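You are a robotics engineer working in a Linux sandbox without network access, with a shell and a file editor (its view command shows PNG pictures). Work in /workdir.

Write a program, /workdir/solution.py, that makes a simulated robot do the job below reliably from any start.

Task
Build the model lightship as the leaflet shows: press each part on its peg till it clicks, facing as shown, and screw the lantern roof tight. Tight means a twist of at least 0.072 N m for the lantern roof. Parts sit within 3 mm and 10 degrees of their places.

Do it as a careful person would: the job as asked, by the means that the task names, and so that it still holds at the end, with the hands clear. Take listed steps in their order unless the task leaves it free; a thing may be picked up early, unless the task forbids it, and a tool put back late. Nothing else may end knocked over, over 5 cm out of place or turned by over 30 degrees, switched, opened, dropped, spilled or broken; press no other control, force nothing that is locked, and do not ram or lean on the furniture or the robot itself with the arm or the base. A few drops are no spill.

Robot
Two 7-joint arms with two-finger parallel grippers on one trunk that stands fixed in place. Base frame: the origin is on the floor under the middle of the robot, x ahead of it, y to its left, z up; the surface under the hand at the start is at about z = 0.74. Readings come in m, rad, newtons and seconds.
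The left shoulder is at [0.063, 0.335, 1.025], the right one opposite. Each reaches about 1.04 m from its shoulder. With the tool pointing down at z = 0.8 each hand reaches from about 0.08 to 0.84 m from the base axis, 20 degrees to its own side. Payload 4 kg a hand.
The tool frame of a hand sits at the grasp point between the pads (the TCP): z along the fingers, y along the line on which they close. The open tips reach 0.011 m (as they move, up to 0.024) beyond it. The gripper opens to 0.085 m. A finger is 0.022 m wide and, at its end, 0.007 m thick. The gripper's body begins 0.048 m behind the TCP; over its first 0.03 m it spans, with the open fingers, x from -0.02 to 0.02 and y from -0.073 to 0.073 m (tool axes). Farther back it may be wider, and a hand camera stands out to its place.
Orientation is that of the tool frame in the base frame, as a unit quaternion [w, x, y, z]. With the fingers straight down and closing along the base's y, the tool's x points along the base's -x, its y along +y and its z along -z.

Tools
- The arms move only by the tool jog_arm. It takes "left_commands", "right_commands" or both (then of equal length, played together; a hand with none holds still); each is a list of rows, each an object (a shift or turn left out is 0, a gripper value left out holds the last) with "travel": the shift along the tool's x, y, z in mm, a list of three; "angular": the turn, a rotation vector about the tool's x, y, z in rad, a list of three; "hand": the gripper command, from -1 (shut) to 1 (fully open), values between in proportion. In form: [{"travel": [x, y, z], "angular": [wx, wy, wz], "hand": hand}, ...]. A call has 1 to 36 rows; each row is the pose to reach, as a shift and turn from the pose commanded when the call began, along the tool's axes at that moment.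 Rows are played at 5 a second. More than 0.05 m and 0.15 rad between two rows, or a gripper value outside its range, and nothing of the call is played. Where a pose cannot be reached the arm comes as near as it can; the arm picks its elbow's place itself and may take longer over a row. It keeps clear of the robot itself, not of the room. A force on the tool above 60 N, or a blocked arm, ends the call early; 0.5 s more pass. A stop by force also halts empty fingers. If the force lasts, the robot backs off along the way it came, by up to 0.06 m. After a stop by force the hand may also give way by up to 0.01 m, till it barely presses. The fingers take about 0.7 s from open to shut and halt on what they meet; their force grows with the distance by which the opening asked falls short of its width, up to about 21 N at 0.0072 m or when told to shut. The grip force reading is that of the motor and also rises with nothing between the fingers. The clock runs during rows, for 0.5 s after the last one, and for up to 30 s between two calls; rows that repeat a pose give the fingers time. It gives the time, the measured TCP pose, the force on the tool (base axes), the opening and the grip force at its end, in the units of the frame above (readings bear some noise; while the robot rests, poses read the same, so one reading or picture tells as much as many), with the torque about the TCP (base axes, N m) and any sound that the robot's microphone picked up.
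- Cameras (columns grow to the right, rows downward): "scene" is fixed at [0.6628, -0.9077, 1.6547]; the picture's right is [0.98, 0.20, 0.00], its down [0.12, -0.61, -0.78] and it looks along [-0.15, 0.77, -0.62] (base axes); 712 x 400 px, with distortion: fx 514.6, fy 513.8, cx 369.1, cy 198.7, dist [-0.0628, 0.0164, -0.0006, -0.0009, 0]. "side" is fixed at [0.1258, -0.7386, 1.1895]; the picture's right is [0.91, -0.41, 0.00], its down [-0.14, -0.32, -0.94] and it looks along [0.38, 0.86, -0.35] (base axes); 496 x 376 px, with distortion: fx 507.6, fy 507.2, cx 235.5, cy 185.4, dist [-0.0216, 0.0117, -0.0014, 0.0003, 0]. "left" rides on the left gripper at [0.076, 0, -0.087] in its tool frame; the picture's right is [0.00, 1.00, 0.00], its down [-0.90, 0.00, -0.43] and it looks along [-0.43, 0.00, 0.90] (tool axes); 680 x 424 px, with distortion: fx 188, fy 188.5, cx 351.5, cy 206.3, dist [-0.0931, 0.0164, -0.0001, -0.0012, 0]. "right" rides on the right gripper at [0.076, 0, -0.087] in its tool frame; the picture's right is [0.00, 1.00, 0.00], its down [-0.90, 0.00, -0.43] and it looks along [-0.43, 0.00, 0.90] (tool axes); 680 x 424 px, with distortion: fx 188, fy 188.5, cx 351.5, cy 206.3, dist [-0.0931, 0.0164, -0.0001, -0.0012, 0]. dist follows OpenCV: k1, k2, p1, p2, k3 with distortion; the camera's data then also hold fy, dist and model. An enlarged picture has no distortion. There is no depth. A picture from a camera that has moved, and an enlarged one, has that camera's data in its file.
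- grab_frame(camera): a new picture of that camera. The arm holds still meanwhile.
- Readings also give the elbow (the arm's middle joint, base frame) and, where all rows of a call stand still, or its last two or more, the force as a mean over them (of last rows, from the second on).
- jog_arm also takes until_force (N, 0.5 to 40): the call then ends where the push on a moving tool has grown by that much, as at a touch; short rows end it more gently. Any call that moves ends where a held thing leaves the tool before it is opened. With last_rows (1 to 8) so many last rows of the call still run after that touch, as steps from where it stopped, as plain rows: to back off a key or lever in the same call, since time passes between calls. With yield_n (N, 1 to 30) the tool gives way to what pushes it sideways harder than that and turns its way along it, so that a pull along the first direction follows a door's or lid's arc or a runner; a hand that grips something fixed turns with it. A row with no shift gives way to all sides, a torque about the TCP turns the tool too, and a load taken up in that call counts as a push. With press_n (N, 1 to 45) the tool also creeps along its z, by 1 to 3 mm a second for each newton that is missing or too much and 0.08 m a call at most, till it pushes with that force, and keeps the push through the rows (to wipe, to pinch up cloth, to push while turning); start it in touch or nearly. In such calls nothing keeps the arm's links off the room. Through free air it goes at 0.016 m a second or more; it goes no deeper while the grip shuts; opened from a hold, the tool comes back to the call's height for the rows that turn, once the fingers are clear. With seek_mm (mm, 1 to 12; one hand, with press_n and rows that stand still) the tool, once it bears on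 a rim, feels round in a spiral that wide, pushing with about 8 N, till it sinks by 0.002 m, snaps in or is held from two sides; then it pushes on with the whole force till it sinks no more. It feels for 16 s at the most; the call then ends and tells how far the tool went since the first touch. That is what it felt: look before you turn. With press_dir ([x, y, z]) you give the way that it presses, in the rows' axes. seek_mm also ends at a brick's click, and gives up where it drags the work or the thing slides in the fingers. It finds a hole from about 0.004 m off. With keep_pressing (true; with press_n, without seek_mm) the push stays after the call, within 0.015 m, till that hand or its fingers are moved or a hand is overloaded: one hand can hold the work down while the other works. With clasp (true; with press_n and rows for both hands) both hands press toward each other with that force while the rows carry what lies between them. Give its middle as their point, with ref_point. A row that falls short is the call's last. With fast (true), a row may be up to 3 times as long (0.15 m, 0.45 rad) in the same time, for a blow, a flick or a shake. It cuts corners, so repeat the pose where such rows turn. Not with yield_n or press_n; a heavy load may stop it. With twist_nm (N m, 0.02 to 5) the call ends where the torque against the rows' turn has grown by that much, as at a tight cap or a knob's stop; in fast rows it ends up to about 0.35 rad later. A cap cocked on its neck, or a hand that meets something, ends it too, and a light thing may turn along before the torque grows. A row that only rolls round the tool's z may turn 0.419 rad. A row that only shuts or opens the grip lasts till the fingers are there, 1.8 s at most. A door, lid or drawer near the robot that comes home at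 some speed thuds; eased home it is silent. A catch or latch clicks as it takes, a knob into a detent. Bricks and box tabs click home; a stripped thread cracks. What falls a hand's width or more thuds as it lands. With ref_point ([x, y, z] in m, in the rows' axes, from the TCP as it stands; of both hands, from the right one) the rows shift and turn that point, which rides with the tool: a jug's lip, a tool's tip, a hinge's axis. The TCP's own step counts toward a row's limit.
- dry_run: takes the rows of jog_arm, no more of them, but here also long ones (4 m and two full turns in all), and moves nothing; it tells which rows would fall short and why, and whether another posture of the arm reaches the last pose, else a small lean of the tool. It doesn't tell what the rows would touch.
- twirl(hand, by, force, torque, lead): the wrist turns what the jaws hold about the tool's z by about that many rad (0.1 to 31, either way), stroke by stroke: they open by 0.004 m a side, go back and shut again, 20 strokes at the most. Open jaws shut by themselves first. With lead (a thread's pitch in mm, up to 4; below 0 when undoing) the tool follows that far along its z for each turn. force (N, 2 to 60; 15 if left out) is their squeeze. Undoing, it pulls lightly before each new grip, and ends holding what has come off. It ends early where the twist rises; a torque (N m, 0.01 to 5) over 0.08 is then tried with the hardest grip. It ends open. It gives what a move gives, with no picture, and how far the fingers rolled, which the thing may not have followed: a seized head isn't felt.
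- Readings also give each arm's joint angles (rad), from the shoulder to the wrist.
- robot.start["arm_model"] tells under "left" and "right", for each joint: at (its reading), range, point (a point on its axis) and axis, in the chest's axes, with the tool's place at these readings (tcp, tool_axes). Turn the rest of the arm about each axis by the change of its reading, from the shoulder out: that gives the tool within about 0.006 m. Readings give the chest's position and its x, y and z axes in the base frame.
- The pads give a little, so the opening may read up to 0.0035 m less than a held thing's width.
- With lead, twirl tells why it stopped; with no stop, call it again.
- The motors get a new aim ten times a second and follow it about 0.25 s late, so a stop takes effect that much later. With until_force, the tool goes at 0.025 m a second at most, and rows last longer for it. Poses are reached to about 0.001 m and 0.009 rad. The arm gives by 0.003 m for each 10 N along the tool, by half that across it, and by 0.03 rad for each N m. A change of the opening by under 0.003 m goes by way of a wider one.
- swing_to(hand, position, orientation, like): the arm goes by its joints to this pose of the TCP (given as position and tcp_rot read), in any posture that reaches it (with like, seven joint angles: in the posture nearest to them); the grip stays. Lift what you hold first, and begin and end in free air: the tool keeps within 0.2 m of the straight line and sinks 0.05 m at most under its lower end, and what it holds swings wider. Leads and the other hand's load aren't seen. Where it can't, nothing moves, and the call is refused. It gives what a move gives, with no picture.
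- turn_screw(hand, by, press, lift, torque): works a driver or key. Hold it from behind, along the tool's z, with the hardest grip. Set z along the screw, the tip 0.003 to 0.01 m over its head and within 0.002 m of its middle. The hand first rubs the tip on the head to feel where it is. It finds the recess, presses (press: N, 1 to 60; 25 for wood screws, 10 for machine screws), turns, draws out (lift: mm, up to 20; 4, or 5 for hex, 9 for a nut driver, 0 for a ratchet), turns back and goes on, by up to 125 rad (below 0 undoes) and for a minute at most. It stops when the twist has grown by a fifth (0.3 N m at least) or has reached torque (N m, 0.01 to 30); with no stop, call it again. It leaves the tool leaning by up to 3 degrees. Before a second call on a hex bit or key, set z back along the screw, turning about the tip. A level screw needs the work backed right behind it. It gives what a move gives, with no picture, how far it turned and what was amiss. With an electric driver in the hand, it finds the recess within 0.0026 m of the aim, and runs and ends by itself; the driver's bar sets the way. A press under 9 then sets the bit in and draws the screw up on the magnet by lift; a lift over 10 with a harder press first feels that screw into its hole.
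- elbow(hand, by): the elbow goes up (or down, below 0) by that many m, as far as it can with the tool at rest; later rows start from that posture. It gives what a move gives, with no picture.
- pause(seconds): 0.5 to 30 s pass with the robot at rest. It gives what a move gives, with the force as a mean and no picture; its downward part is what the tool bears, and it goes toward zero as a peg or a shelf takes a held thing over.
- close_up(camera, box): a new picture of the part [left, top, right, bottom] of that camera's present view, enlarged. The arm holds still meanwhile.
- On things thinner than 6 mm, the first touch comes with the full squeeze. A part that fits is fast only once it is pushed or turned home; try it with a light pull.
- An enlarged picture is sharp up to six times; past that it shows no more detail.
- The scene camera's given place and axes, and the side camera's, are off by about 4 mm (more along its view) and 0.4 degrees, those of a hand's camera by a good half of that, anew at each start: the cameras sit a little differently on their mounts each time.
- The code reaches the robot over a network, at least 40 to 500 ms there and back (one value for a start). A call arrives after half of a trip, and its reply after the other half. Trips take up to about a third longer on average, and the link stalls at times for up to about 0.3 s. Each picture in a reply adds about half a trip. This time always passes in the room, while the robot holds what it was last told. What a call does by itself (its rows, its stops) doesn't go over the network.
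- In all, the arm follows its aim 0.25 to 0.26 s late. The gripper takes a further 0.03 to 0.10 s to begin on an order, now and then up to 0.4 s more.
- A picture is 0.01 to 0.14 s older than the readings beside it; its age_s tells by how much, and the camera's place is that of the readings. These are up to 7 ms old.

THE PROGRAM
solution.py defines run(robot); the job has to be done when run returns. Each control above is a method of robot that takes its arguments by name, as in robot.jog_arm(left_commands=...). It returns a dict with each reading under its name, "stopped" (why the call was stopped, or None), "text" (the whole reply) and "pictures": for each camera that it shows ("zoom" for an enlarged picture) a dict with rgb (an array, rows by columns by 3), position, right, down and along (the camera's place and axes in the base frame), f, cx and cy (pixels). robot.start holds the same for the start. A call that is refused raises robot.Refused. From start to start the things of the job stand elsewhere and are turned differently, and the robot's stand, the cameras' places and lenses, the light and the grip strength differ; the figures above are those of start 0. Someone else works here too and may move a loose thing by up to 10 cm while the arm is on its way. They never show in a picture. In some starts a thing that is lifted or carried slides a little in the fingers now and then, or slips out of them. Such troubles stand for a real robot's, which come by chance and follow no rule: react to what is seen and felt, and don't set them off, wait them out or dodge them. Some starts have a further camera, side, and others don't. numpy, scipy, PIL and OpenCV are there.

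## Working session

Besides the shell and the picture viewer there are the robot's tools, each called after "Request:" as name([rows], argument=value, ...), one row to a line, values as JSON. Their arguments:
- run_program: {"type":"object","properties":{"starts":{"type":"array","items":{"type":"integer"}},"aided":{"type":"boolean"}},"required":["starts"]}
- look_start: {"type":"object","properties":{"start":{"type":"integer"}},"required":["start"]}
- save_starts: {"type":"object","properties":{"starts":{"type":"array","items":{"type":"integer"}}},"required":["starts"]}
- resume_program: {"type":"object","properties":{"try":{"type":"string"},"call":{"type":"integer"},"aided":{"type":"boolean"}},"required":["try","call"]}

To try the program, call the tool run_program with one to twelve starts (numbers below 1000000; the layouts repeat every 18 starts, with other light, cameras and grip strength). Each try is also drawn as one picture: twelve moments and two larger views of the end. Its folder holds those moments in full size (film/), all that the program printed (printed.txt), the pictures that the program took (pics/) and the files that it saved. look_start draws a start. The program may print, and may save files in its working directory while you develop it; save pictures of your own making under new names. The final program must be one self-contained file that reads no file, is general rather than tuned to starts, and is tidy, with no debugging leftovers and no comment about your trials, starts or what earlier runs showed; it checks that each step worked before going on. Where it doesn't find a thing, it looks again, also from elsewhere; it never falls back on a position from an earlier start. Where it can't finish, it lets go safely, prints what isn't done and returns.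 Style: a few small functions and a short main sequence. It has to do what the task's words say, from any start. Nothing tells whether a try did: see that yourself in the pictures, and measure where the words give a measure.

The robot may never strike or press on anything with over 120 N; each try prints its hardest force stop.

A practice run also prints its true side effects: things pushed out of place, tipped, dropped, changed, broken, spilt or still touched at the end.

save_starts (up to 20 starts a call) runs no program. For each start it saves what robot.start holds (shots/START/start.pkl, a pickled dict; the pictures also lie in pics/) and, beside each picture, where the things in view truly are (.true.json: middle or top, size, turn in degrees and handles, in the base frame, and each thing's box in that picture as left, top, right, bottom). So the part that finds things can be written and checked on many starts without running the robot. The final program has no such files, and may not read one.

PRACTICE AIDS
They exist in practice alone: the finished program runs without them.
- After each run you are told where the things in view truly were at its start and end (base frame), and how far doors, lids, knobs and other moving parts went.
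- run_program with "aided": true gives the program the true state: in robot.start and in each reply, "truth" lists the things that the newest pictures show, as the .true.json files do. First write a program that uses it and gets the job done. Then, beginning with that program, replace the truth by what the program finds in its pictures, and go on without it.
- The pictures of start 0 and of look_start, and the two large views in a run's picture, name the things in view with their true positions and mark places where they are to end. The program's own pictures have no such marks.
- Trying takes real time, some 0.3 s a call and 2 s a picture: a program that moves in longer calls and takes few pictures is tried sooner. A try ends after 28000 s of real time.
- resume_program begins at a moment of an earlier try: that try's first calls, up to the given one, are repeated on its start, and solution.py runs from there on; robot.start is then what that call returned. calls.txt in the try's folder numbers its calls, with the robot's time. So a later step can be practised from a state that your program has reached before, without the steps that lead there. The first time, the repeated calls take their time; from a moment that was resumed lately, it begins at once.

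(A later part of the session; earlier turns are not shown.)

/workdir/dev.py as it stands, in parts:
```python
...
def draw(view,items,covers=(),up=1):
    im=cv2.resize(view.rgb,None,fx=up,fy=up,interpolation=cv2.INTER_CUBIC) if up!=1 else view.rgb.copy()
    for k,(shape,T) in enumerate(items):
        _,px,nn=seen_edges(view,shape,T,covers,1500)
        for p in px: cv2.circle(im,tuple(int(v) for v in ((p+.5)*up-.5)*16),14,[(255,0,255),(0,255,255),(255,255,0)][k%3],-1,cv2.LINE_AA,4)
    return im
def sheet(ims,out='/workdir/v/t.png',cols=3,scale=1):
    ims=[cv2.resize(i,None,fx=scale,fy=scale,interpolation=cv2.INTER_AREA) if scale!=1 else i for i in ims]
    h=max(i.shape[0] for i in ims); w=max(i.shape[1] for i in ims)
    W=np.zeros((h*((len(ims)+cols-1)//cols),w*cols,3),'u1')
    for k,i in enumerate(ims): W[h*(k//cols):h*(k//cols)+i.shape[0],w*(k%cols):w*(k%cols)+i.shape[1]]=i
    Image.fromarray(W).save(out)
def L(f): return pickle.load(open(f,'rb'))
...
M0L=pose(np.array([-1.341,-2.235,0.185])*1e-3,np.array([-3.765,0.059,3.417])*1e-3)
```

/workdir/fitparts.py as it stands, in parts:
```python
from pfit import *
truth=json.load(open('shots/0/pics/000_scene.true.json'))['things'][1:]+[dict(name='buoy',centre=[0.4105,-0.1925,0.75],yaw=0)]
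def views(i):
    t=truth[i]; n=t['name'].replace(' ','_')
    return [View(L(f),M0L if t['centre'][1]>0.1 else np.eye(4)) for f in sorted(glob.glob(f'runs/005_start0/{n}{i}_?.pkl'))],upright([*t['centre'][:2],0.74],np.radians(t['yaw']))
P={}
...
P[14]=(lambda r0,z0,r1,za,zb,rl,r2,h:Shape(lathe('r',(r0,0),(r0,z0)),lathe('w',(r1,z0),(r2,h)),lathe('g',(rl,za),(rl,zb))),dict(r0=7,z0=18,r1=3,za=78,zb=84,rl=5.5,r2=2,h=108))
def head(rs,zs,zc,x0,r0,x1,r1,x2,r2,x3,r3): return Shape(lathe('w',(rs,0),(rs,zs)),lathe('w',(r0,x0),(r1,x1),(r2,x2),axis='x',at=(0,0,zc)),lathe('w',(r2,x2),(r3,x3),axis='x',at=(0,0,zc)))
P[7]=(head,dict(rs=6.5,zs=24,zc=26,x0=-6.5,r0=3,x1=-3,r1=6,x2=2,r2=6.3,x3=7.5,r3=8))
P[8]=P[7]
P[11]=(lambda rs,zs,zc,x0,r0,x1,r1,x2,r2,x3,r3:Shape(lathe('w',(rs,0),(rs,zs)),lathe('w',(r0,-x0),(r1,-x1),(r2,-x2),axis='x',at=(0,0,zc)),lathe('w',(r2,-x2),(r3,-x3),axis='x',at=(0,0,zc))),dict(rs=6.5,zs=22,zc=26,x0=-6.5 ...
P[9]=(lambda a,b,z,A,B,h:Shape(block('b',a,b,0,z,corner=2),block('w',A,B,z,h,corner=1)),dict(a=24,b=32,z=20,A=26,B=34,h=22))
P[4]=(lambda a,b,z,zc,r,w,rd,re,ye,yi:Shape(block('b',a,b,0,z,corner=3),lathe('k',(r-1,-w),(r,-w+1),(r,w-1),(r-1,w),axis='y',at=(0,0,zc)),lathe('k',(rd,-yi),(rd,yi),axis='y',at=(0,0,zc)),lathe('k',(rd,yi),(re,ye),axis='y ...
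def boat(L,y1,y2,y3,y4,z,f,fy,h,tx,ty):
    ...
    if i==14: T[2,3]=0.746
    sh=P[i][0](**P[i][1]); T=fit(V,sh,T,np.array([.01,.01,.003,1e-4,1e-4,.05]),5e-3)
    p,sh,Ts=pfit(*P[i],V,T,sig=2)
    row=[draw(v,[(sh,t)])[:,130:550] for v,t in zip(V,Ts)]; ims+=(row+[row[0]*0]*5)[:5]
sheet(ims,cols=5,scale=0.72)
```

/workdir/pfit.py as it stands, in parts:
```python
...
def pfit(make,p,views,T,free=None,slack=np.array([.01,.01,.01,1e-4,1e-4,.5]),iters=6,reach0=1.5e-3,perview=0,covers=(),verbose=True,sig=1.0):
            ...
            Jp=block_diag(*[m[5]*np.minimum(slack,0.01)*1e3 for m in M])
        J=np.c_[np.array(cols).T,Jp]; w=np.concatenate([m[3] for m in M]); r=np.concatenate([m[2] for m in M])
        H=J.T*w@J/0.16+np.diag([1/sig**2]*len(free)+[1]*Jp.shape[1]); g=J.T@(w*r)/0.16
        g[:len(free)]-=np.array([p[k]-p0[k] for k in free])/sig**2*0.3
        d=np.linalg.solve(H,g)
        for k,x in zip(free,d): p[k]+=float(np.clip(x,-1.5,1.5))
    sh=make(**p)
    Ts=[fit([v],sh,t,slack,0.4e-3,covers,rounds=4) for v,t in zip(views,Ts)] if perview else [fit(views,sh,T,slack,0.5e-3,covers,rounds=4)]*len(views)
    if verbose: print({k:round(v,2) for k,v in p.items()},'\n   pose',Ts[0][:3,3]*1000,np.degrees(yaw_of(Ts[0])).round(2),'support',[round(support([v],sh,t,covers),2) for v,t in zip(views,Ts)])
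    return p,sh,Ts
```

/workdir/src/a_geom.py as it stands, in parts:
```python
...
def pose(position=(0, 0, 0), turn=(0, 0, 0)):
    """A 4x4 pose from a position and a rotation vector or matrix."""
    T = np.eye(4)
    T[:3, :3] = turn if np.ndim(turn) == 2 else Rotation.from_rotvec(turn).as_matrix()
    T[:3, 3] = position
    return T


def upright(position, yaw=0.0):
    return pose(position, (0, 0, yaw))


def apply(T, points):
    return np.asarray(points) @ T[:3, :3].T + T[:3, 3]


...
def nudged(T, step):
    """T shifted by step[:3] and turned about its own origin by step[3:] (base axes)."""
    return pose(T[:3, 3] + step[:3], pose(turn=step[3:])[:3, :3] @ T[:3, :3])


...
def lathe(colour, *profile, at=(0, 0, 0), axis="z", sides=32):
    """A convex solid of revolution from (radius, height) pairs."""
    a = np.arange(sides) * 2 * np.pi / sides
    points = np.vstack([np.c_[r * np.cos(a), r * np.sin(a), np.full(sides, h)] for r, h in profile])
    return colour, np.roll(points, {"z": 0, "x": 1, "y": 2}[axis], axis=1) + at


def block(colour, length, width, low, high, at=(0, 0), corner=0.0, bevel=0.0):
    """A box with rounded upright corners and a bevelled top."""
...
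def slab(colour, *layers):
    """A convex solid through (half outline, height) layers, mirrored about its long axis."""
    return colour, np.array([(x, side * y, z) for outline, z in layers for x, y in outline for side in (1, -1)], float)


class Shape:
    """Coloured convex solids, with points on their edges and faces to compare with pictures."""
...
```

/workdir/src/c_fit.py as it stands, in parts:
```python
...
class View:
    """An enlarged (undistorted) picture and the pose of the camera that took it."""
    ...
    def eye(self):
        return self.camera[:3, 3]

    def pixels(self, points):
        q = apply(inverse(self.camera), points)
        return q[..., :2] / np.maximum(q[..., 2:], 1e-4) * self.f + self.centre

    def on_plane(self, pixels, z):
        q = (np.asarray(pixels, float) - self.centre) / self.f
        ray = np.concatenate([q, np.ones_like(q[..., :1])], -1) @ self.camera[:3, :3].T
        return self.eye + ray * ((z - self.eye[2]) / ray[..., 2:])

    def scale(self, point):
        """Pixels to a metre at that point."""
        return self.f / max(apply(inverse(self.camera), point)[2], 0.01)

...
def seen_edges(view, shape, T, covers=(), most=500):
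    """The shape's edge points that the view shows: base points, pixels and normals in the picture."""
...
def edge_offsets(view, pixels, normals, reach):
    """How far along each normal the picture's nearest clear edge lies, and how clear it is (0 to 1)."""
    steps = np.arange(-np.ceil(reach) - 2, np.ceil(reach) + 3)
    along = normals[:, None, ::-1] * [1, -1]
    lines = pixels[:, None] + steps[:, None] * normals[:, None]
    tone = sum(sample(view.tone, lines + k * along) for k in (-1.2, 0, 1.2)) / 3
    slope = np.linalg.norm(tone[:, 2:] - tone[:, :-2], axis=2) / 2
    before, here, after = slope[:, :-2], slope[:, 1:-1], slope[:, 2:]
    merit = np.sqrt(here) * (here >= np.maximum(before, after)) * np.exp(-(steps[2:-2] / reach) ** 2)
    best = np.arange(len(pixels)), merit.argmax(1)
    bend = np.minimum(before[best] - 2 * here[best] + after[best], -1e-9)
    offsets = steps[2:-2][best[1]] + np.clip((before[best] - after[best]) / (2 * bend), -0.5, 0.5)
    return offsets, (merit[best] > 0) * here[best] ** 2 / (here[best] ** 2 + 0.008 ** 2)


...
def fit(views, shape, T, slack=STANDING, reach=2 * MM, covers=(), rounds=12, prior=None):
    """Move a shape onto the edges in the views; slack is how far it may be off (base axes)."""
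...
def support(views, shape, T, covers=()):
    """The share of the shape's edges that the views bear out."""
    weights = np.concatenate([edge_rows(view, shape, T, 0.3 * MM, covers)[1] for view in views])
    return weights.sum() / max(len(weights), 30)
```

View /workdir/v/t.png

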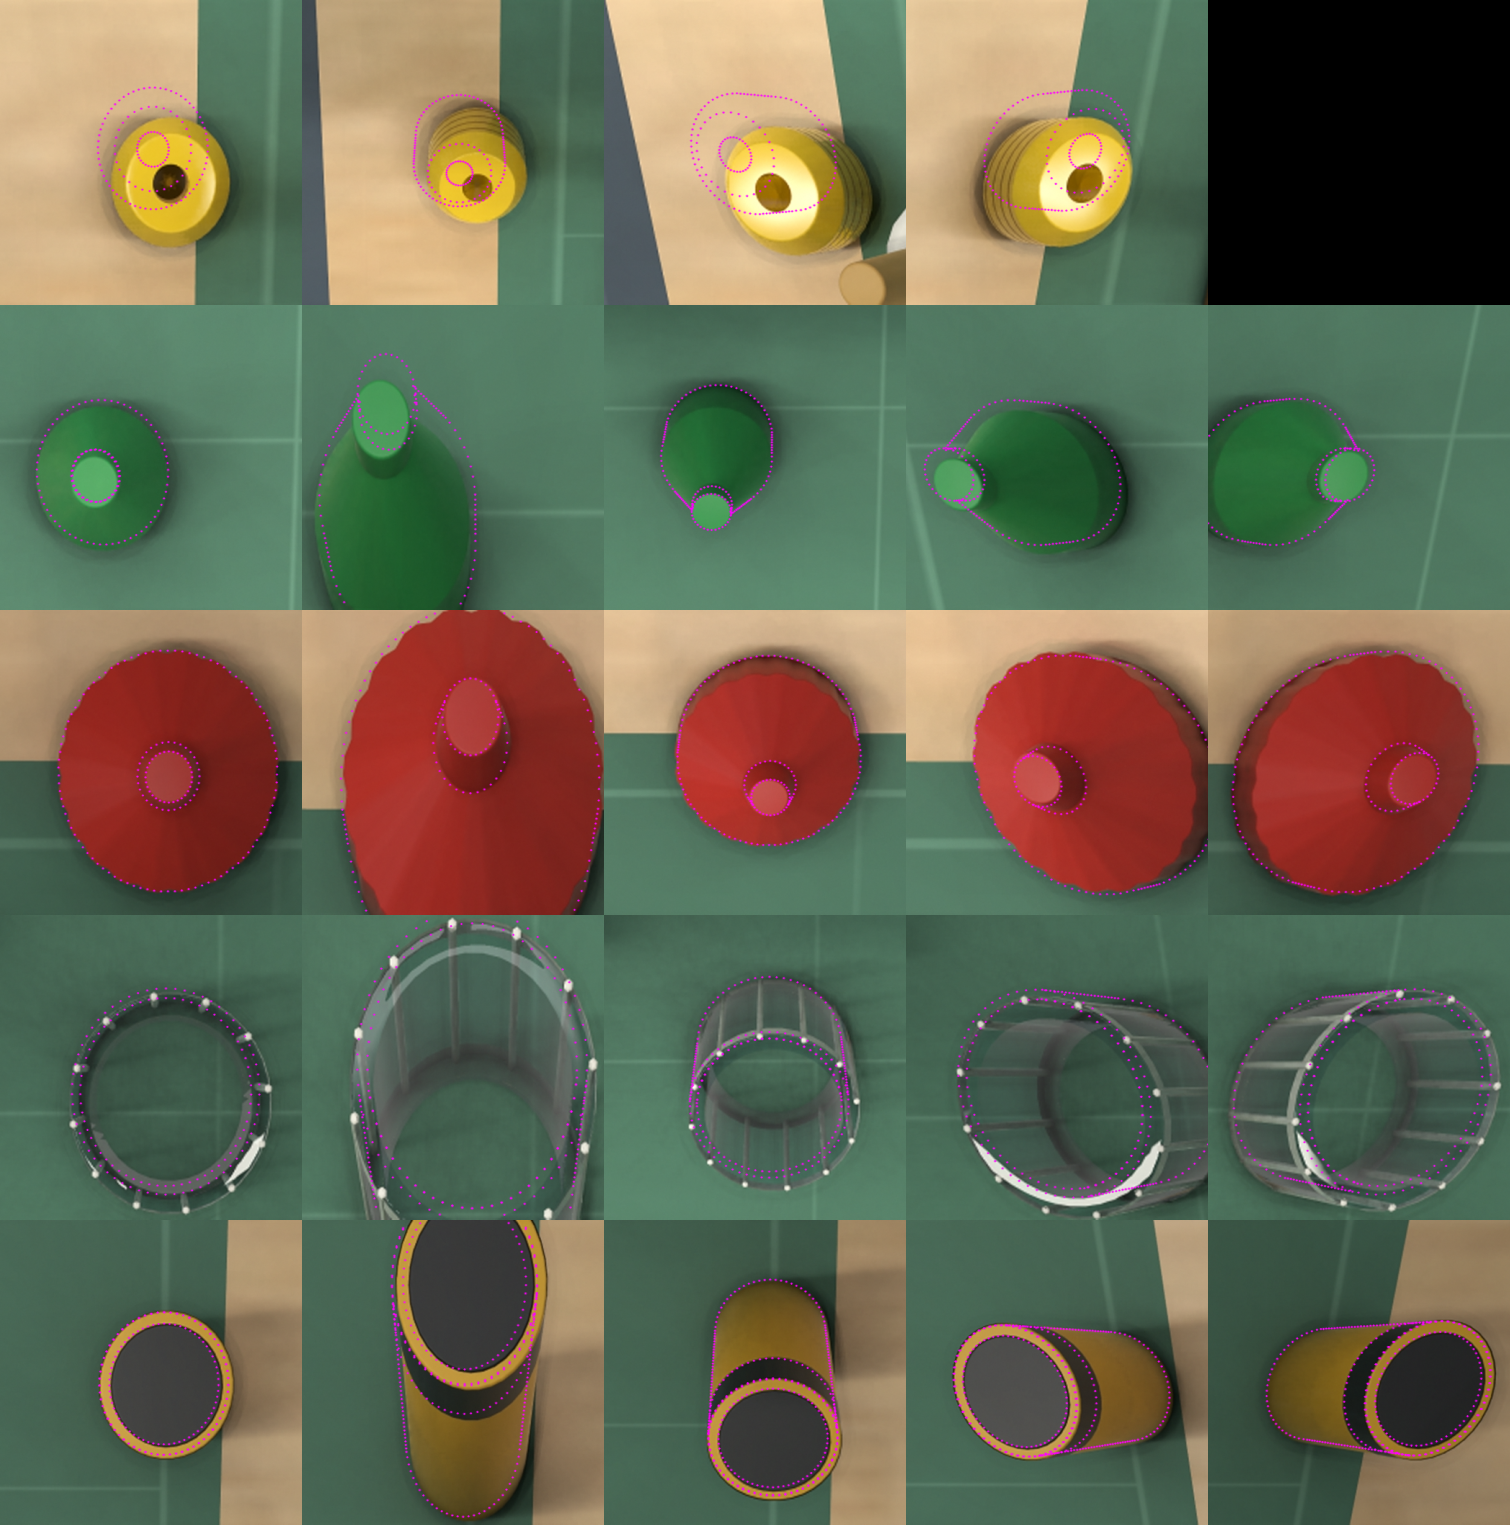

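```bash
cd /workdir; python3 - <<'EOF'
s=open('src/c_fit.py').read()
s=s.replace("merit = np.sqrt(here) * (here >= np.maximum(before, after))","merit = here / (here + 0.03) * (here >= np.maximum(before, after))")
open('src/c_fit.py','w').write(s)
EOF
cat >> pfit.py <<'EOF'
def sweep0(view,shape,T,radius,res=0.0004):
    mid=apply(T,shape.middle); k=min(1,1/(res*view.scale(mid)))
    tone=cv2.GaussianBlur(cv2.resize(view.tone,None,fx=k,fy=k,interpolation=cv2.INTER_AREA),(0,0),0.6)
    gx,gy=cv2.Sobel(tone,-1,1,0,scale=1/8),cv2.Sobel(tone,-1,0,1,scale=1/8)
    xx,yy,xy=(gx*gx).sum(2),(gy*gy).sum(2),(gx*gy).sum(2)
    F=cv2.GaussianBlur(np.dstack([xx-yy,2*xy])/(xx+yy+0.015**2)[...,None],(0,0),0.8)
    R=int(radius*view.scale(mid)*k)+1; F=np.pad(F,((R+1,R+1),(R+1,R+1),(0,0)))
    _,px,n=seen_edges(view,shape,T,(),200); S=0
    for (u,v),(a,b) in zip(np.round((px+.5)*k-.5).astype(int),n):
        S=S+F[v+1:v+2*R+2,u+1:u+2*R+2]@np.array([a*a-b*b,2*a*b],'f4')
    v,u=np.unravel_index(S.argmax(),S.shape)
    new=view.on_plane(view.pixels(mid)+(np.array([u,v])-R)/k,mid[2])
    return nudged(T,np.r_[new-mid,0,0,0])
EOF
python3 - <<'EOF'
s=open('/workdir/fitparts.py').read()
s=s.replace("    sh=P[i][0](**P[i][1]); T=fit(V,sh,T,np.array([.01,.01,.003,1e-4,1e-4,.05]),5e-3)\n    p,sh,Ts=pfit(*P[i],V,T,sig=2)",
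"""    sh=P[i][0](**P[i][1]); T=sweep0(V[0],sh,T,0.007); T=fit(V,sh,T,np.array([.002,.002,.003,1e-4,1e-4,.05]),2e-3)
    p,sh,Ts=pfit(*P[i],V,T,sig=2,verbose=False)
    p,sh,Ts=pfit(P[i][0],p,V,Ts[0],sig=2,perview=1,slack=np.array([.0003,.0003,.0001,1e-4,1e-4,.005]),reach0=1e-3)""")
s=s.replace("else np.eye(4))","else M0R)").replace("def views(i)","M0R=pose(np.array([2.3,3,0])*1e-3)\ndef views(i)")
open('/workdir/fitparts.py','w').write(s)
s=open('/workdir/pfit.py').read()
s=s.replace("[round(support([v],sh,t,covers),2)","[round(float(support([v],sh,t,covers)),2)")
open('/workdir/pfit.py','w').write(s)
EOF
sed -i 's/M0R=pose(np.array(\[2.3,3,0\])\*1e-3)/M0R=np.eye(4)/' fitparts.py; time python3 fitparts.py 1 15 13 2 10
```

```text
beacon lens [0.488, -0.234, 0.749] -159.0
{'r0': 5.0, 'z0': 5.42, 'r': 7.88, 'z1': 12.68, 'r1': 5.28, 'h': 18.99, 'rh': 2.27} 
   pose [ 492.232 -231.079  739.89 ] -155.71 support [0.65, 0.15, 0.18, 0.26]
buoy [0.4105, -0.1925, 0.75] 0
{'r': 8.95, 'z0': 10.83, 'r1': 2.99, 'z1': 27.71, 'r2': 2.92, 'h': 31.74} 
   pose [ 413.983 -194.167  735.046] 5.31 support [0.66, 0.7, 0.65, 0.65, 0.66]
lantern roof [0.297, 0.114, 0.752] 37.0
{'r': 14.76, 'z0': 9.13, 'r1': 4.04, 'z1': 19.29, 'r2': 2.92, 'h': 24.06} 
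   pose [297.289 115.262 739.149] 39.48 support [0.55, 0.59, 0.6, 0.56, 0.56]
lantern sleeve [0.403, 0.023, 0.753] -96.0
{'r': 12.16, 'ri': 11.14, 'h': 27.48} 
   pose [407.058  26.329 736.026] -94.76 support [0.37, 0.3, 0.26, 0.34, 0.2]
ship funnel [0.438, 0.379, 0.761] -124.0
{'r0': 9.57, 'r': 9.55, 'z0': 33.53, 'ri': 7.99, 'h': 41.55} 
   pose [438.81  380.095 739.249] -124.92 support [0.88, 0.76, 0.75, 0.71, 0.71]
real	0m38.267s
user	0m41.479s
sys	0m0.379s
```

View /workdir/v/t.png

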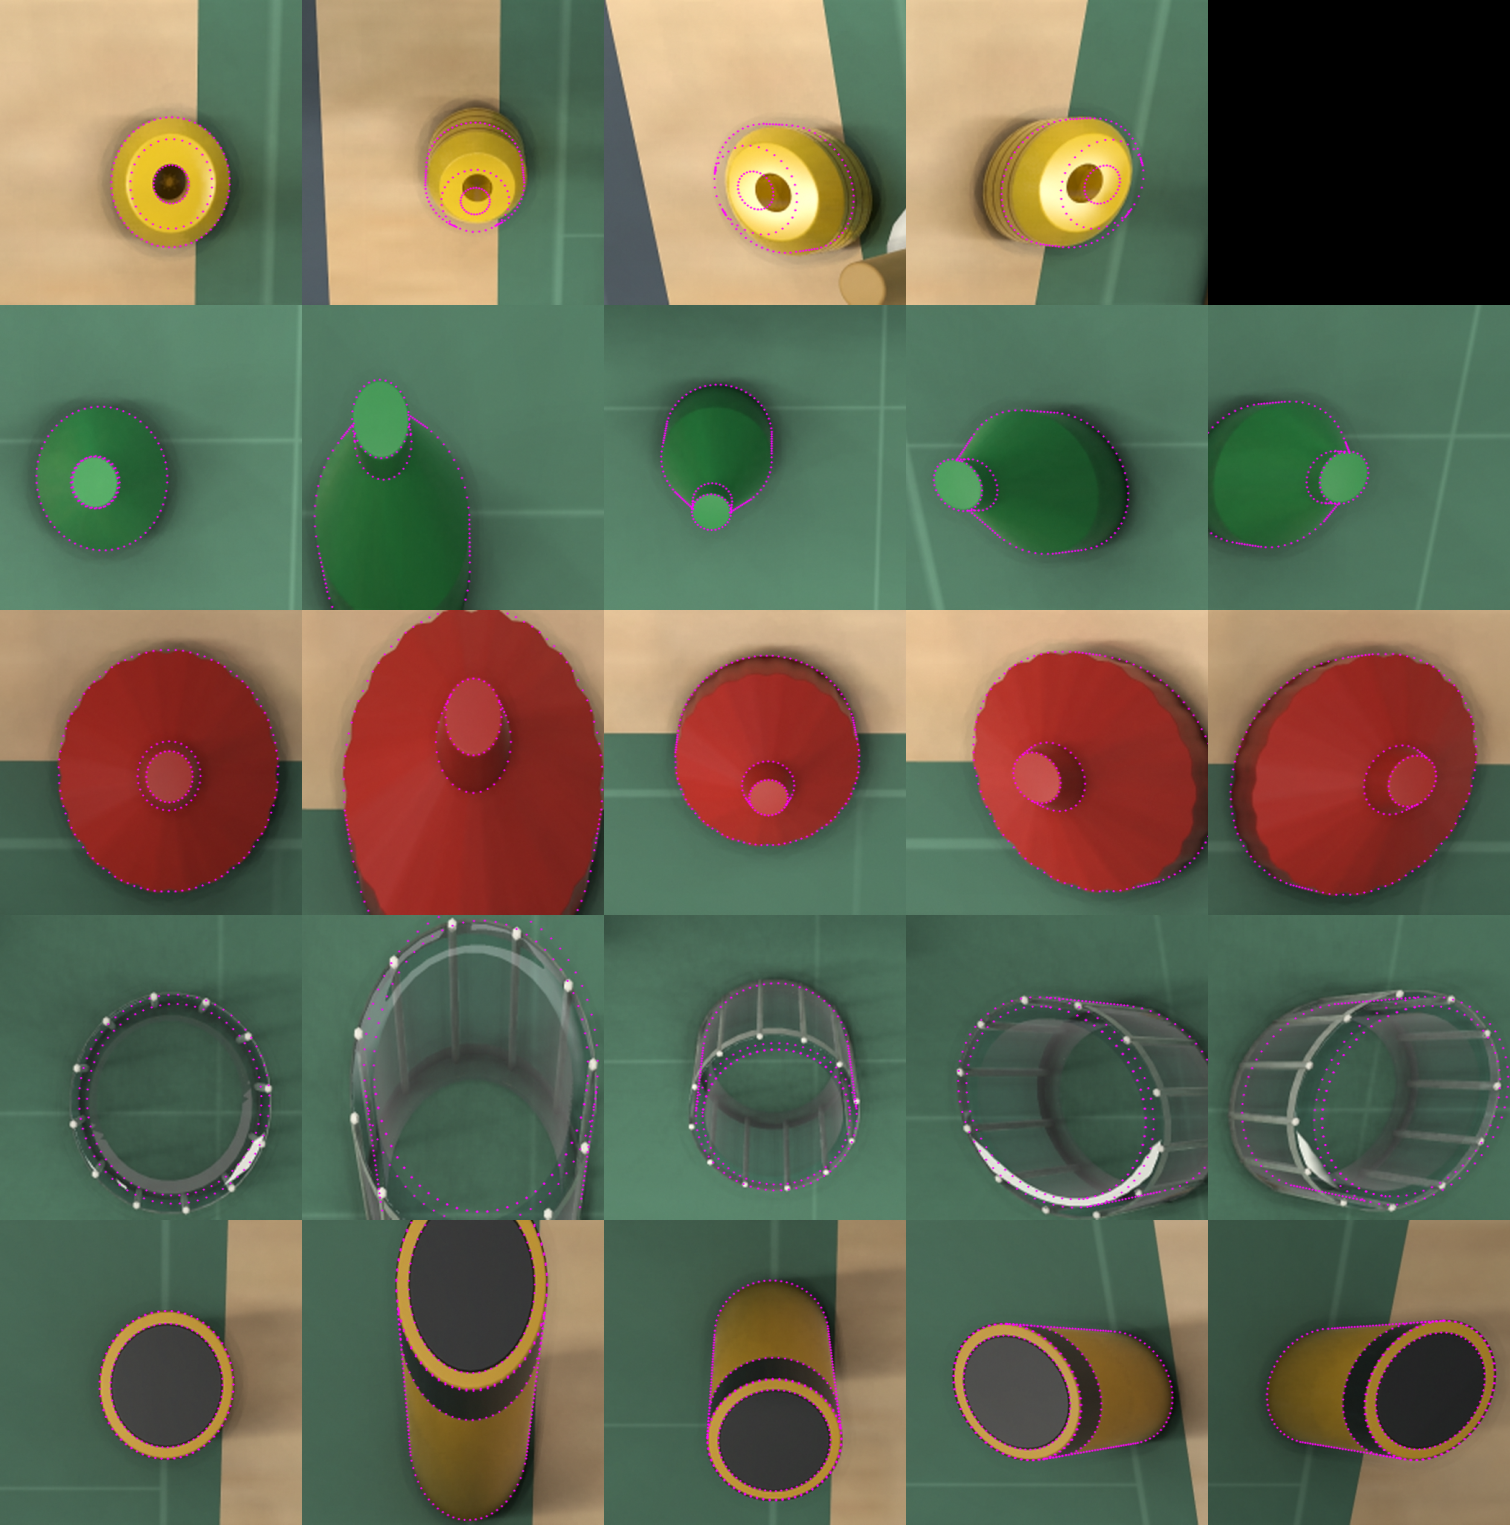

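```bash
cd /workdir; sed -i 's/^M0R=np.eye(4)/M0R=pose(np.array([-2.7,-1.9,-5.7])*1e-3)/; s/centre=\[0.4105,-0.1925/centre=[0.4098,-0.1968/' fitparts.py; python3 - <<'EOF'
s=open('/workdir/fitparts.py').read()
s=s.replace("P[10]=","""P[2]=(lambda r,rr,h,a0,_ro:Shape(lathe('glass',(_ro,0),(_ro,h)),*[lathe('w',(rr,0),(rr,h),at=(r*np.cos(a+a0/12),r*np.sin(a+a0/12),0),sides=8) for a in np.arange(12)*np.pi/6]),dict(r=12.1,rr=0.5,h=26,a0=0,_ro=12.2))
P[10]=""")
s=s.replace("sheet(ims,cols=5,scale=0.72)","sheet(ims,cols=5,scale=0.62)")
open('/workdir/fitparts.py','w').write(s)
EOF
(python3 fitparts.py 1 2 12 14 7 11; cp v/t.png v/t2.png; python3 fitparts.py 8 9 4 5 3)
```

```text
beacon lens [0.488, -0.234, 0.749] -159.0
{'r0': 5.0, 'z0': 3.85, 'r': 8.0, 'z1': 14.89, 'r1': 6.0, 'h': 18.96, 'rh': 2.33} 
   pose [ 488.144 -233.733  738.53 ] -158.8 support [0.84, 0.7, 0.69, 0.76]
lantern sleeve [0.403, 0.023, 0.753] -96.0
{'r': 12.04, 'rr': 0.49, 'h': 25.3, 'a0': -0.16, '_ro': 12.2} 
   pose [396.379  19.646 739.473] -98.04 support [0.06, 0.14, 0.09, 0.08, 0.1]
light tower [0.412, 0.26, 0.793] -27.0
{'r0': 15.51, 'r1': 10.52, 'z1': 67.33, 'za': 26.43, 'zb': 45.49, 'rp': 4.85, 'zp': 74.27, 'rr': 1.92, 'h': 108.2} 
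   pose [412.289 260.478 741.682] -22.08 support [0.59, 0.52, 0.6, 0.62, 0.6]
mast [0.493, -0.19, 0.8] -90.0
{'r0': 6.95, 'z0': 17.66, 'r1': 3.2, 'za': 77.63, 'zb': 83.67, 'rl': 5.97, 'r2': 1.85, 'h': 107.46} 
   pose [ 492.805 -190.02   745.089] -118.97 support [0.67, 0.66, 0.66, 0.71]
ventilator [0.298, 0.302, 0.757] -33.0
{'rs': 6.63, 'zs': 22.4, 'zc': 24.66, 'x0': -6.26, 'r0': 3.95, 'x1': -2.46, 'r1': 6.67, 'x2': 2.24, 'r2': 7.06, 'x3': 7.27, 'r3': 8.01} 
   pose [302.529 299.838 741.188] -30.2 support [0.12, 0.23, 0.17, 0.15, 0.16]
fog horn [0.494, 0.464, 0.757] -177.0
{'rs': 6.47, 'zs': 21.15, 'zc': 25.53, 'x0': -6.55, 'r0': 3.01, 'x1': -3.04, 'r1': 5.53, 'x2': 6.1, 'r2': 5.95, 'x3': 11.93, 'r3': 8.86} 
   pose [491.796 464.061 739.636] -177.49 support [0.62, 0.66, 0.66]
ventilator [0.381, -0.02, 0.757] -178.0
{'rs': 6.93, 'zs': 24.82, 'zc': 24.84, 'x0': -6.81, 'r0': 2.96, 'x1': -2.71, 'r1': 6.67, 'x2': 2.29, 'r2': 7.1, 'x3': 7.51, 'r3': 7.5} 
   pose [376.01  -20.329 740.057] -178.55 support [0.31, 0.26, 0.29, 0.22, 0.23]
wheelhouse [0.394, -0.075, 0.751] -42.0
{'a': 23.37, 'b': 31.37, 'z': 22.28, 'A': 25.98, 'B': 34.03, 'h': 22.32} 
   pose [394.629 -74.657 737.652] -41.64 support [0.36, 0.48, 0.52, 0.44, 0.52]
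windlass [0.548, 0.436, 0.75] -2.0
{'a': 16.1, 'b': 26.45, 'z': 10.18, 'zc': 13.9, 'r': 5.89, 'w': 2.53, 'rd': 3.11, 're': 4.18, 'ye': 12.08, 'yi': 8.3} 
   pose [548.559 441.801 739.419] -1.74 support [0.23, 0.28, 0.24]
lifeboat [0.332, -0.018, 0.747] 72.0
{'L': 22.44, 'y1': 1.3, 'y2': 4.19, 'y3': 6.58, 'y4': 7.77, 'z': 12.67, 'f': 16.69, 'fy': 6.4, 'h': 15.0, 'tx': 18.0, 'ty': 2.5} 
   pose [332.39  -17.682 737.992] 72.1 support [0.9, 0.53, 0.79, 0.44, 0.87]
deckhouse [0.414, 0.181, 0.755] -28.0
{'a': 84.71, 'b': 40.89, 'z': 19.94, 'A': 84.77, 'B': 40.8, 'h': 19.96, 'x1': -29.36, 's1': 4.4, 'h1': 26.38, 'x2': -3.95, 'r2': 3.78, 'h2': 27.75, 'x3': 25.02, 'a3': 8.07, 'b3': 10.51, 'h3': 27.37} 
   pose [414.245 182.261 741.919] -28.12 support [0.77, 0.38, 0.51, 0.68, 0.54]
```

View /workdir/v/t2.png

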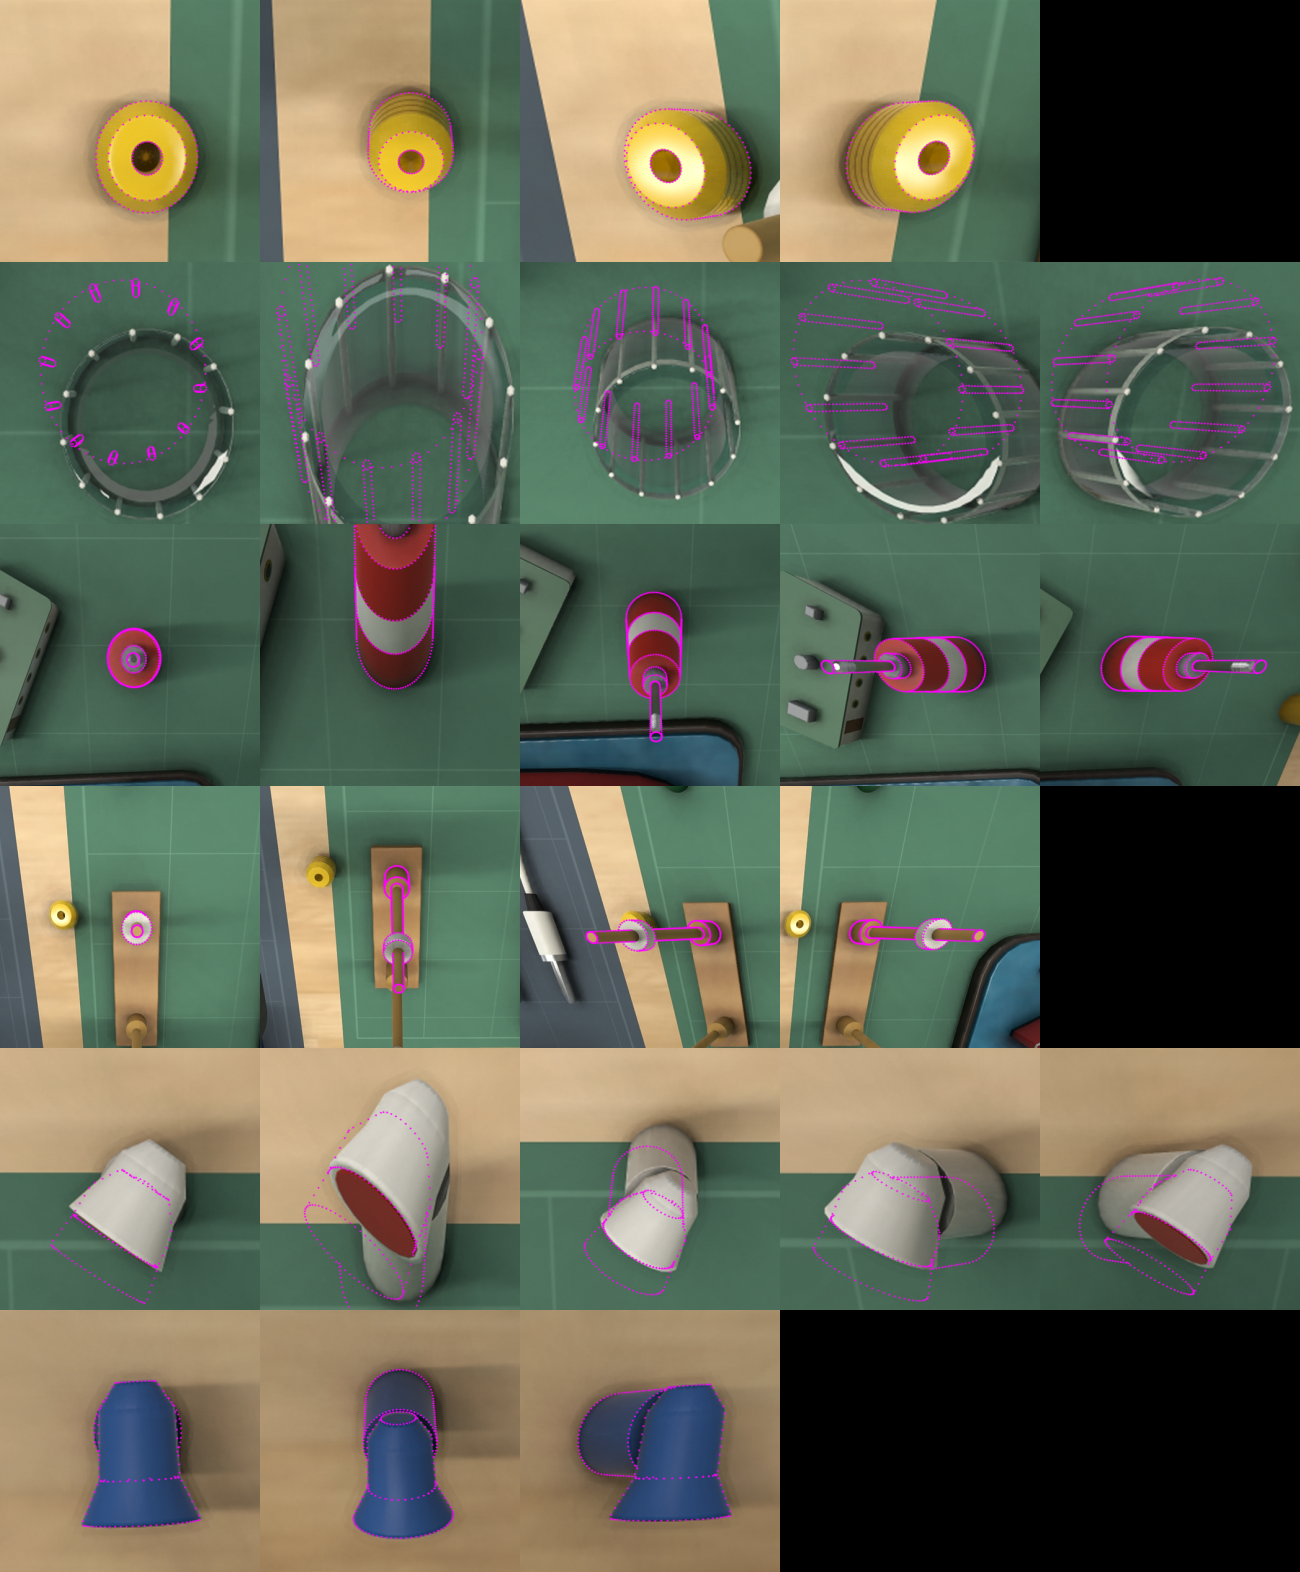

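View /workdir/v/t.png

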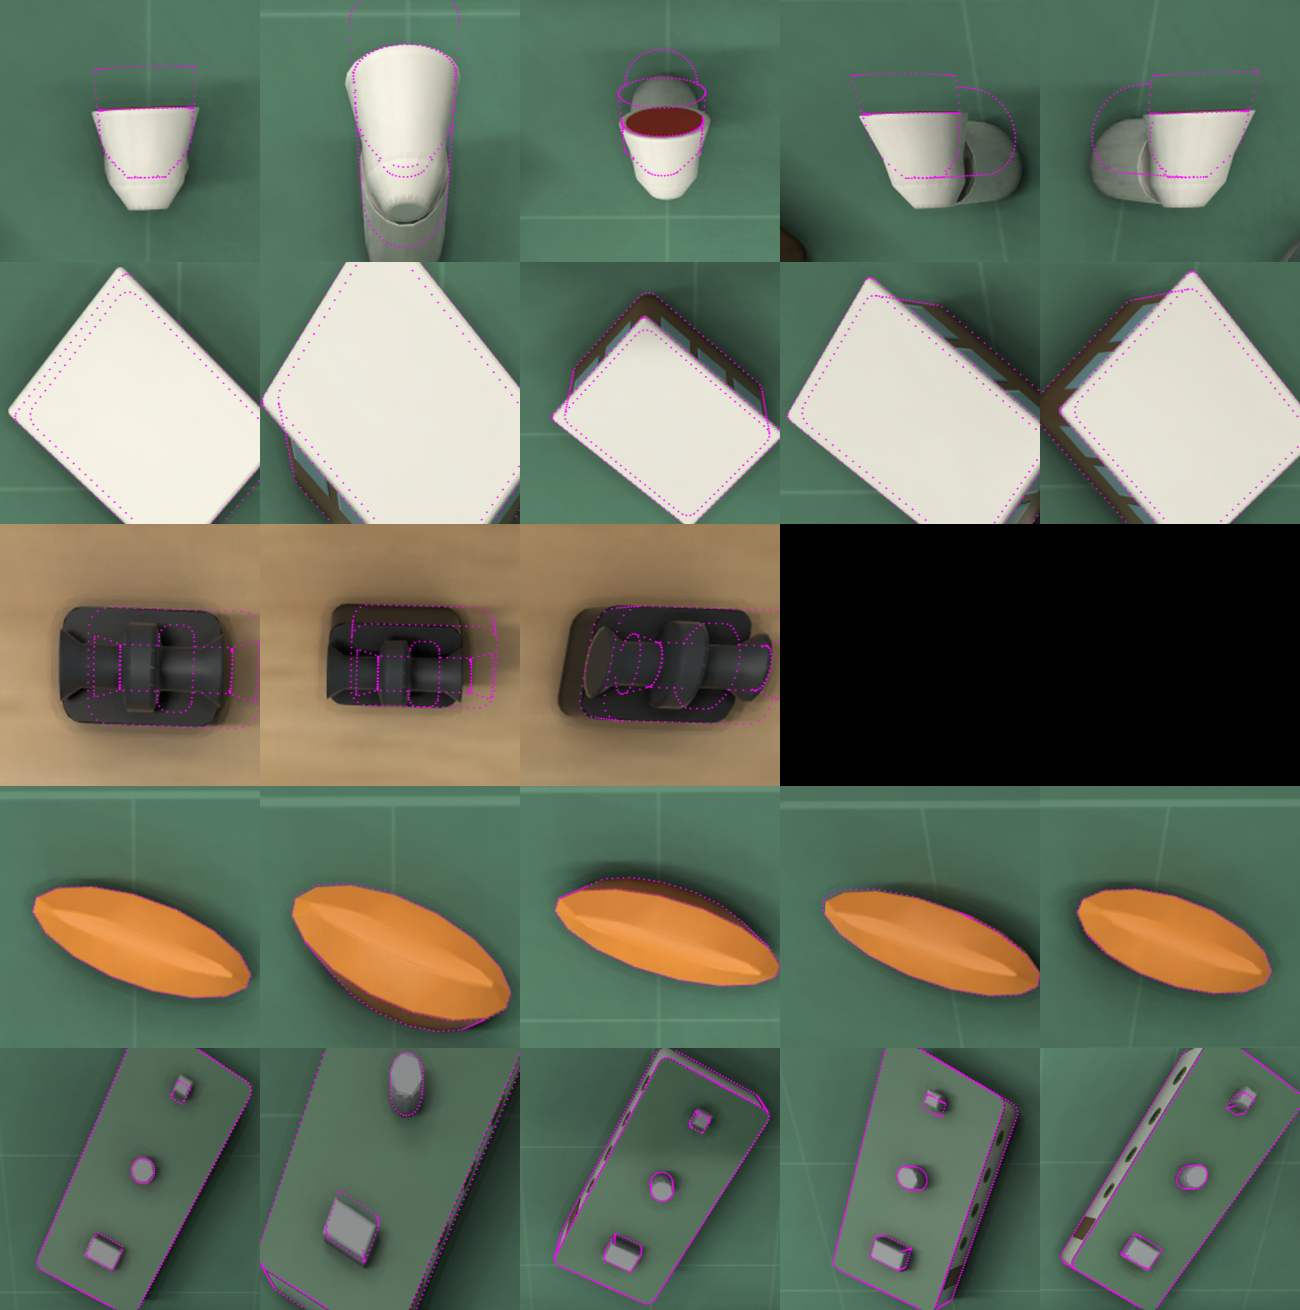

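```bash
cd /workdir; python3 - <<'EOF'
s=open('/workdir/fitparts.py').read()
s=s.replace("lathe('w',(r0,x0),(r1,x1),(r2,x2),axis='x',at=(0,0,zc)),lathe('w',(r2,x2),(r3,x3),axis='x',at=(0,0,zc)))","lathe('w',(r0,x0),(r1,x1),(r2,x2),(r2-1,x3-1),axis='x',at=(0,0,zc)),lathe('w',(2*r2-r3,2*x2-x3),(r3,x3),axis='x',at=(0,0,zc)))")
s=s.replace("dict(rs=6.5,zs=24,zc=26,x0=-6.5,r0=3,x1=-3,r1=6,x2=2,r2=6.3,x3=7.5,r3=8)","dict(rs=6.5,zs=22,zc=26,x0=-6.5,r0=3,x1=-3,r1=5.5,x2=1.5,r2=6.2,x3=7.5,r3=8)")
s=s.replace("lathe('k',(rd,-yi),(rd,yi),axis='y',at=(0,0,zc)),lathe('k',(rd,yi),(re,ye),axis='y',at=(0,0,zc)),lathe('k',(rd,-yi),(re,-ye),axis='y',at=(0,0,zc)))","lathe('k',(rd,-ye+1),(rd,ye-1),axis='y',at=(0,0,zc)),lathe('k',(2*rd-re,2*yi-ye),(re,ye),axis='y',at=(0,0,zc)),lathe('k',(2*rd-re,ye-2*yi),(re,-ye),axis='y',at=(0,0,zc)))")
s=s.replace("T=sweep0(V[0],sh,T,0.007)","T=sweep0(V[0],sh,T,0.007) if i in (11,) else T")
s=s.replace("P[9]=(lambda a,b,z,A,B,h:Shape(block('b',a,b,0,z,corner=2),block('w',A,B,z,h,corner=1)),dict(a=24,b=32,z=20,A=26,B=34,h=22))","P[9]=(lambda a,b,A,B,h:Shape(block('b',a,b,0,h-1,corner=2),block('w',A,B,h-2,h,corner=1)),dict(a=24,b=32,A=26.5,B=34.5,h=23))")
s=s.replace("sheet(ims,cols=5,scale=0.62)","sheet(ims,cols=5,scale=0.55)").replace("[:,130:550]","[:,110:570]")
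open('/workdir/fitparts.py','w').write(s)
EOF
cat > fithull.py <<'EOF'
from pfit import *
X=[-188,-183,-170,-150,-110,-50,20,70,110,145,172,190]; Y=[5.5,16,28.5,36.3,41,42.5,42.3,39,32.5,23,11.5,1.5]
def make(**p):
    o=[(p[f'x{i}'] if i in (0,1,2,11) else X[i],p[f'y{i}']) for i in range(12)]; D=p['_D']
    a=np.array(o+[(x,-y) for x,y in o[::-1]]); e=np.roll(a,-1,0)-a; n=np.c_[e[:,1],-e[:,0]]/np.linalg.norm(e,axis=1)[:,None]; m=np.roll(n,1,0)
    inner=(a+p['rim']*(n+m)/(1+(n*m).sum(1))[:,None])[:12]
    def rp(r,h,x,y=0,z=D): return lathe('p',(r,z),(r,z+h-.8),(r-.7,z+h),at=(x,y,0),sides=16)
    return Shape(slab('r',([(x*.95,y*.85) for x,y in o],12),(o,D-.1)),slab('d',(inner,D-2),(inner,D)),
      rp(p['rm'],p['hm'],p['xa']),rp(p['rm'],p['hm'],p['xf']),rp(p['rt'],p['ht'],p['xt']),
      block('p',p['la'],p['wa'],D,D+p['ha'],at=(p['_xd'],0),bevel=.7),block('p',p['lw'],p['ww'],D,D+p['hw'],at=(p['xw'],0),bevel=.7),
      *[block('p',p['lb'],p['wb'],D,D+p['hb'],at=(p['xb'],s*p['yb']),bevel=.7) for s in (1,-1)],
      *[block('p',p['lv'],p['lv'],D,D+p['hv'],at=(p['xv'],s*p['yv']),bevel=.7) for s in (1,-1)])
p=dict(x0=-188,x1=-183,x2=-170,x11=190,**{f'y{i}':y for i,y in enumerate(Y)},_D=50,rim=1.5,rm=3,hm=12,xa=-169,xf=111,rt=5.7,ht=10,xt=25,la=30,wa=10,ha=8,_xd=-56,lw=5,ww=10,hw=6,xw=147,lb=14,wb=4,hb=6,xb=-128,yb=20,lv=4.5,hv=7,xv=72,yv=20)
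V=[View(L(f'runs/004_start0/z{i}.pkl'),M0L) for i in range(4)]
D=L('runs/007_start0/data.pkl'); V+=[View(D[i][2],M0L) for i in (0,1,2,4,6,8,9)]
D=L('runs/006_start0/data.pkl'); V+=[View(D[i][2],M0L) for i in (4,)]
T=upright((0.554,0.11,0.7395),np.radians(-87.75))
p,sh,Ts=pfit(make,p,V,T,iters=4,verbose=False,slack=np.array([.002,.002,.001,1e-4,1e-4,.05]))
p,sh,Ts=pfit(make,p,V,Ts[0],iters=4,perview=1,reach0=.7e-3,slack=np.array([.0002,.0002,.0001,1e-4,1e-4,.001]))
sheet([draw(V[i],[(sh,Ts[i])]) for i in (0,1,3,7)],'v/t2.png',cols=2)
EOF
python3 fitparts.py 2 7 8 9 4 & python3 fithull.py; wait
```

```text
lantern sleeve [0.403, 0.023, 0.753] -96.0
{'r': 12.07, 'rr': 0.52, 'h': 27.43, 'a0': -0.08, '_ro': 12.2} 
   pose [402.868  23.368 739.149] -95.12 support [0.15, 0.24, 0.15, 0.17, 0.19]
ventilator [0.298, 0.302, 0.757] -33.0
{'rs': 6.49, 'zs': 21.79, 'zc': 25.57, 'x0': -6.42, 'r0': 3.1, 'x1': -3.11, 'r1': 5.42, 'x2': 1.68, 'r2': 6.34, 'x3': 7.11, 'r3': 7.83} 
   pose [298.327 302.625 739.669] -33.63 support [0.61, 0.51, 0.54, 0.54, 0.5]
ventilator [0.381, -0.02, 0.757] -178.0
{'rs': 6.47, 'zs': 21.64, 'zc': 25.58, 'x0': -6.45, 'r0': 3.01, 'x1': -2.99, 'r1': 5.45, 'x2': 1.17, 'r2': 6.13, 'x3': 7.12, 'r3': 7.98} 
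   pose [380.839 -20.143 738.565] -177.92 support [0.7, 0.5, 0.54, 0.66, 0.72]
wheelhouse [0.394, -0.075, 0.751] -42.0
{'a': 22.7, 'b': 30.78, 'A': 25.86, 'B': 33.83, 'h': 23.71} 
   pose [393.756 -75.615 736.978] -41.62 support [0.96, 0.55, 0.5, 0.54, 0.48]
windlass [0.548, 0.436, 0.75] -2.0
{'a': 16.0, 'b': 24.06, 'z': 10.43, 'zc': 14.07, 'r': 6.06, 'w': 2.61, 'rd': 3.08, 're': 4.96, 'ye': 11.99, 'yi': 8.8} 
   pose [548.394 436.69  739.648] -1.92 support [0.68, 0.66, 0.66]
{'x0': -188.71, 'x1': -183.68, 'x2': -170.59, 'x11': 189.01, 'y0': 6.05, 'y1': 17.03, 'y2': 29.12, 'y3': 37.14, 'y4': 41.53, 'y5': 42.94, 'y6': 42.99, 'y7': 39.88, 'y8': 32.79, 'y9': 23.16, 'y10': 11.51, 'y11': 1.96, '_D': 50, 'rim': 2.02, 'rm': 2.93, 'hm': 11.72, 'xa': -168.71, 'xf': 111.16, 'rt': 5.38, 'ht': 10.78, 'xt': 24.31, 'la': 29.94, 'wa': 9.76, 'ha': 7.83, '_xd': -56, 'lw': 4.6, 'ww': 9.31, 'hw': 6.66, 'xw': 146.82, 'lb': 13.37, 'wb': 3.95, 'hb': 5.31, 'xb': -128.56, 'yb': 19.84, 'lv': 3.79, 'hv': 7.15, 'xv': 71.78, 'yv': 20.3} 
   pose [554.603 109.618 739.721] -87.76 support [0.77, 0.7, 0.75, 0.8, 0.81, 0.65, 0.81, 0.81, 0.79, 0.83, 0.81, 0.85]
```

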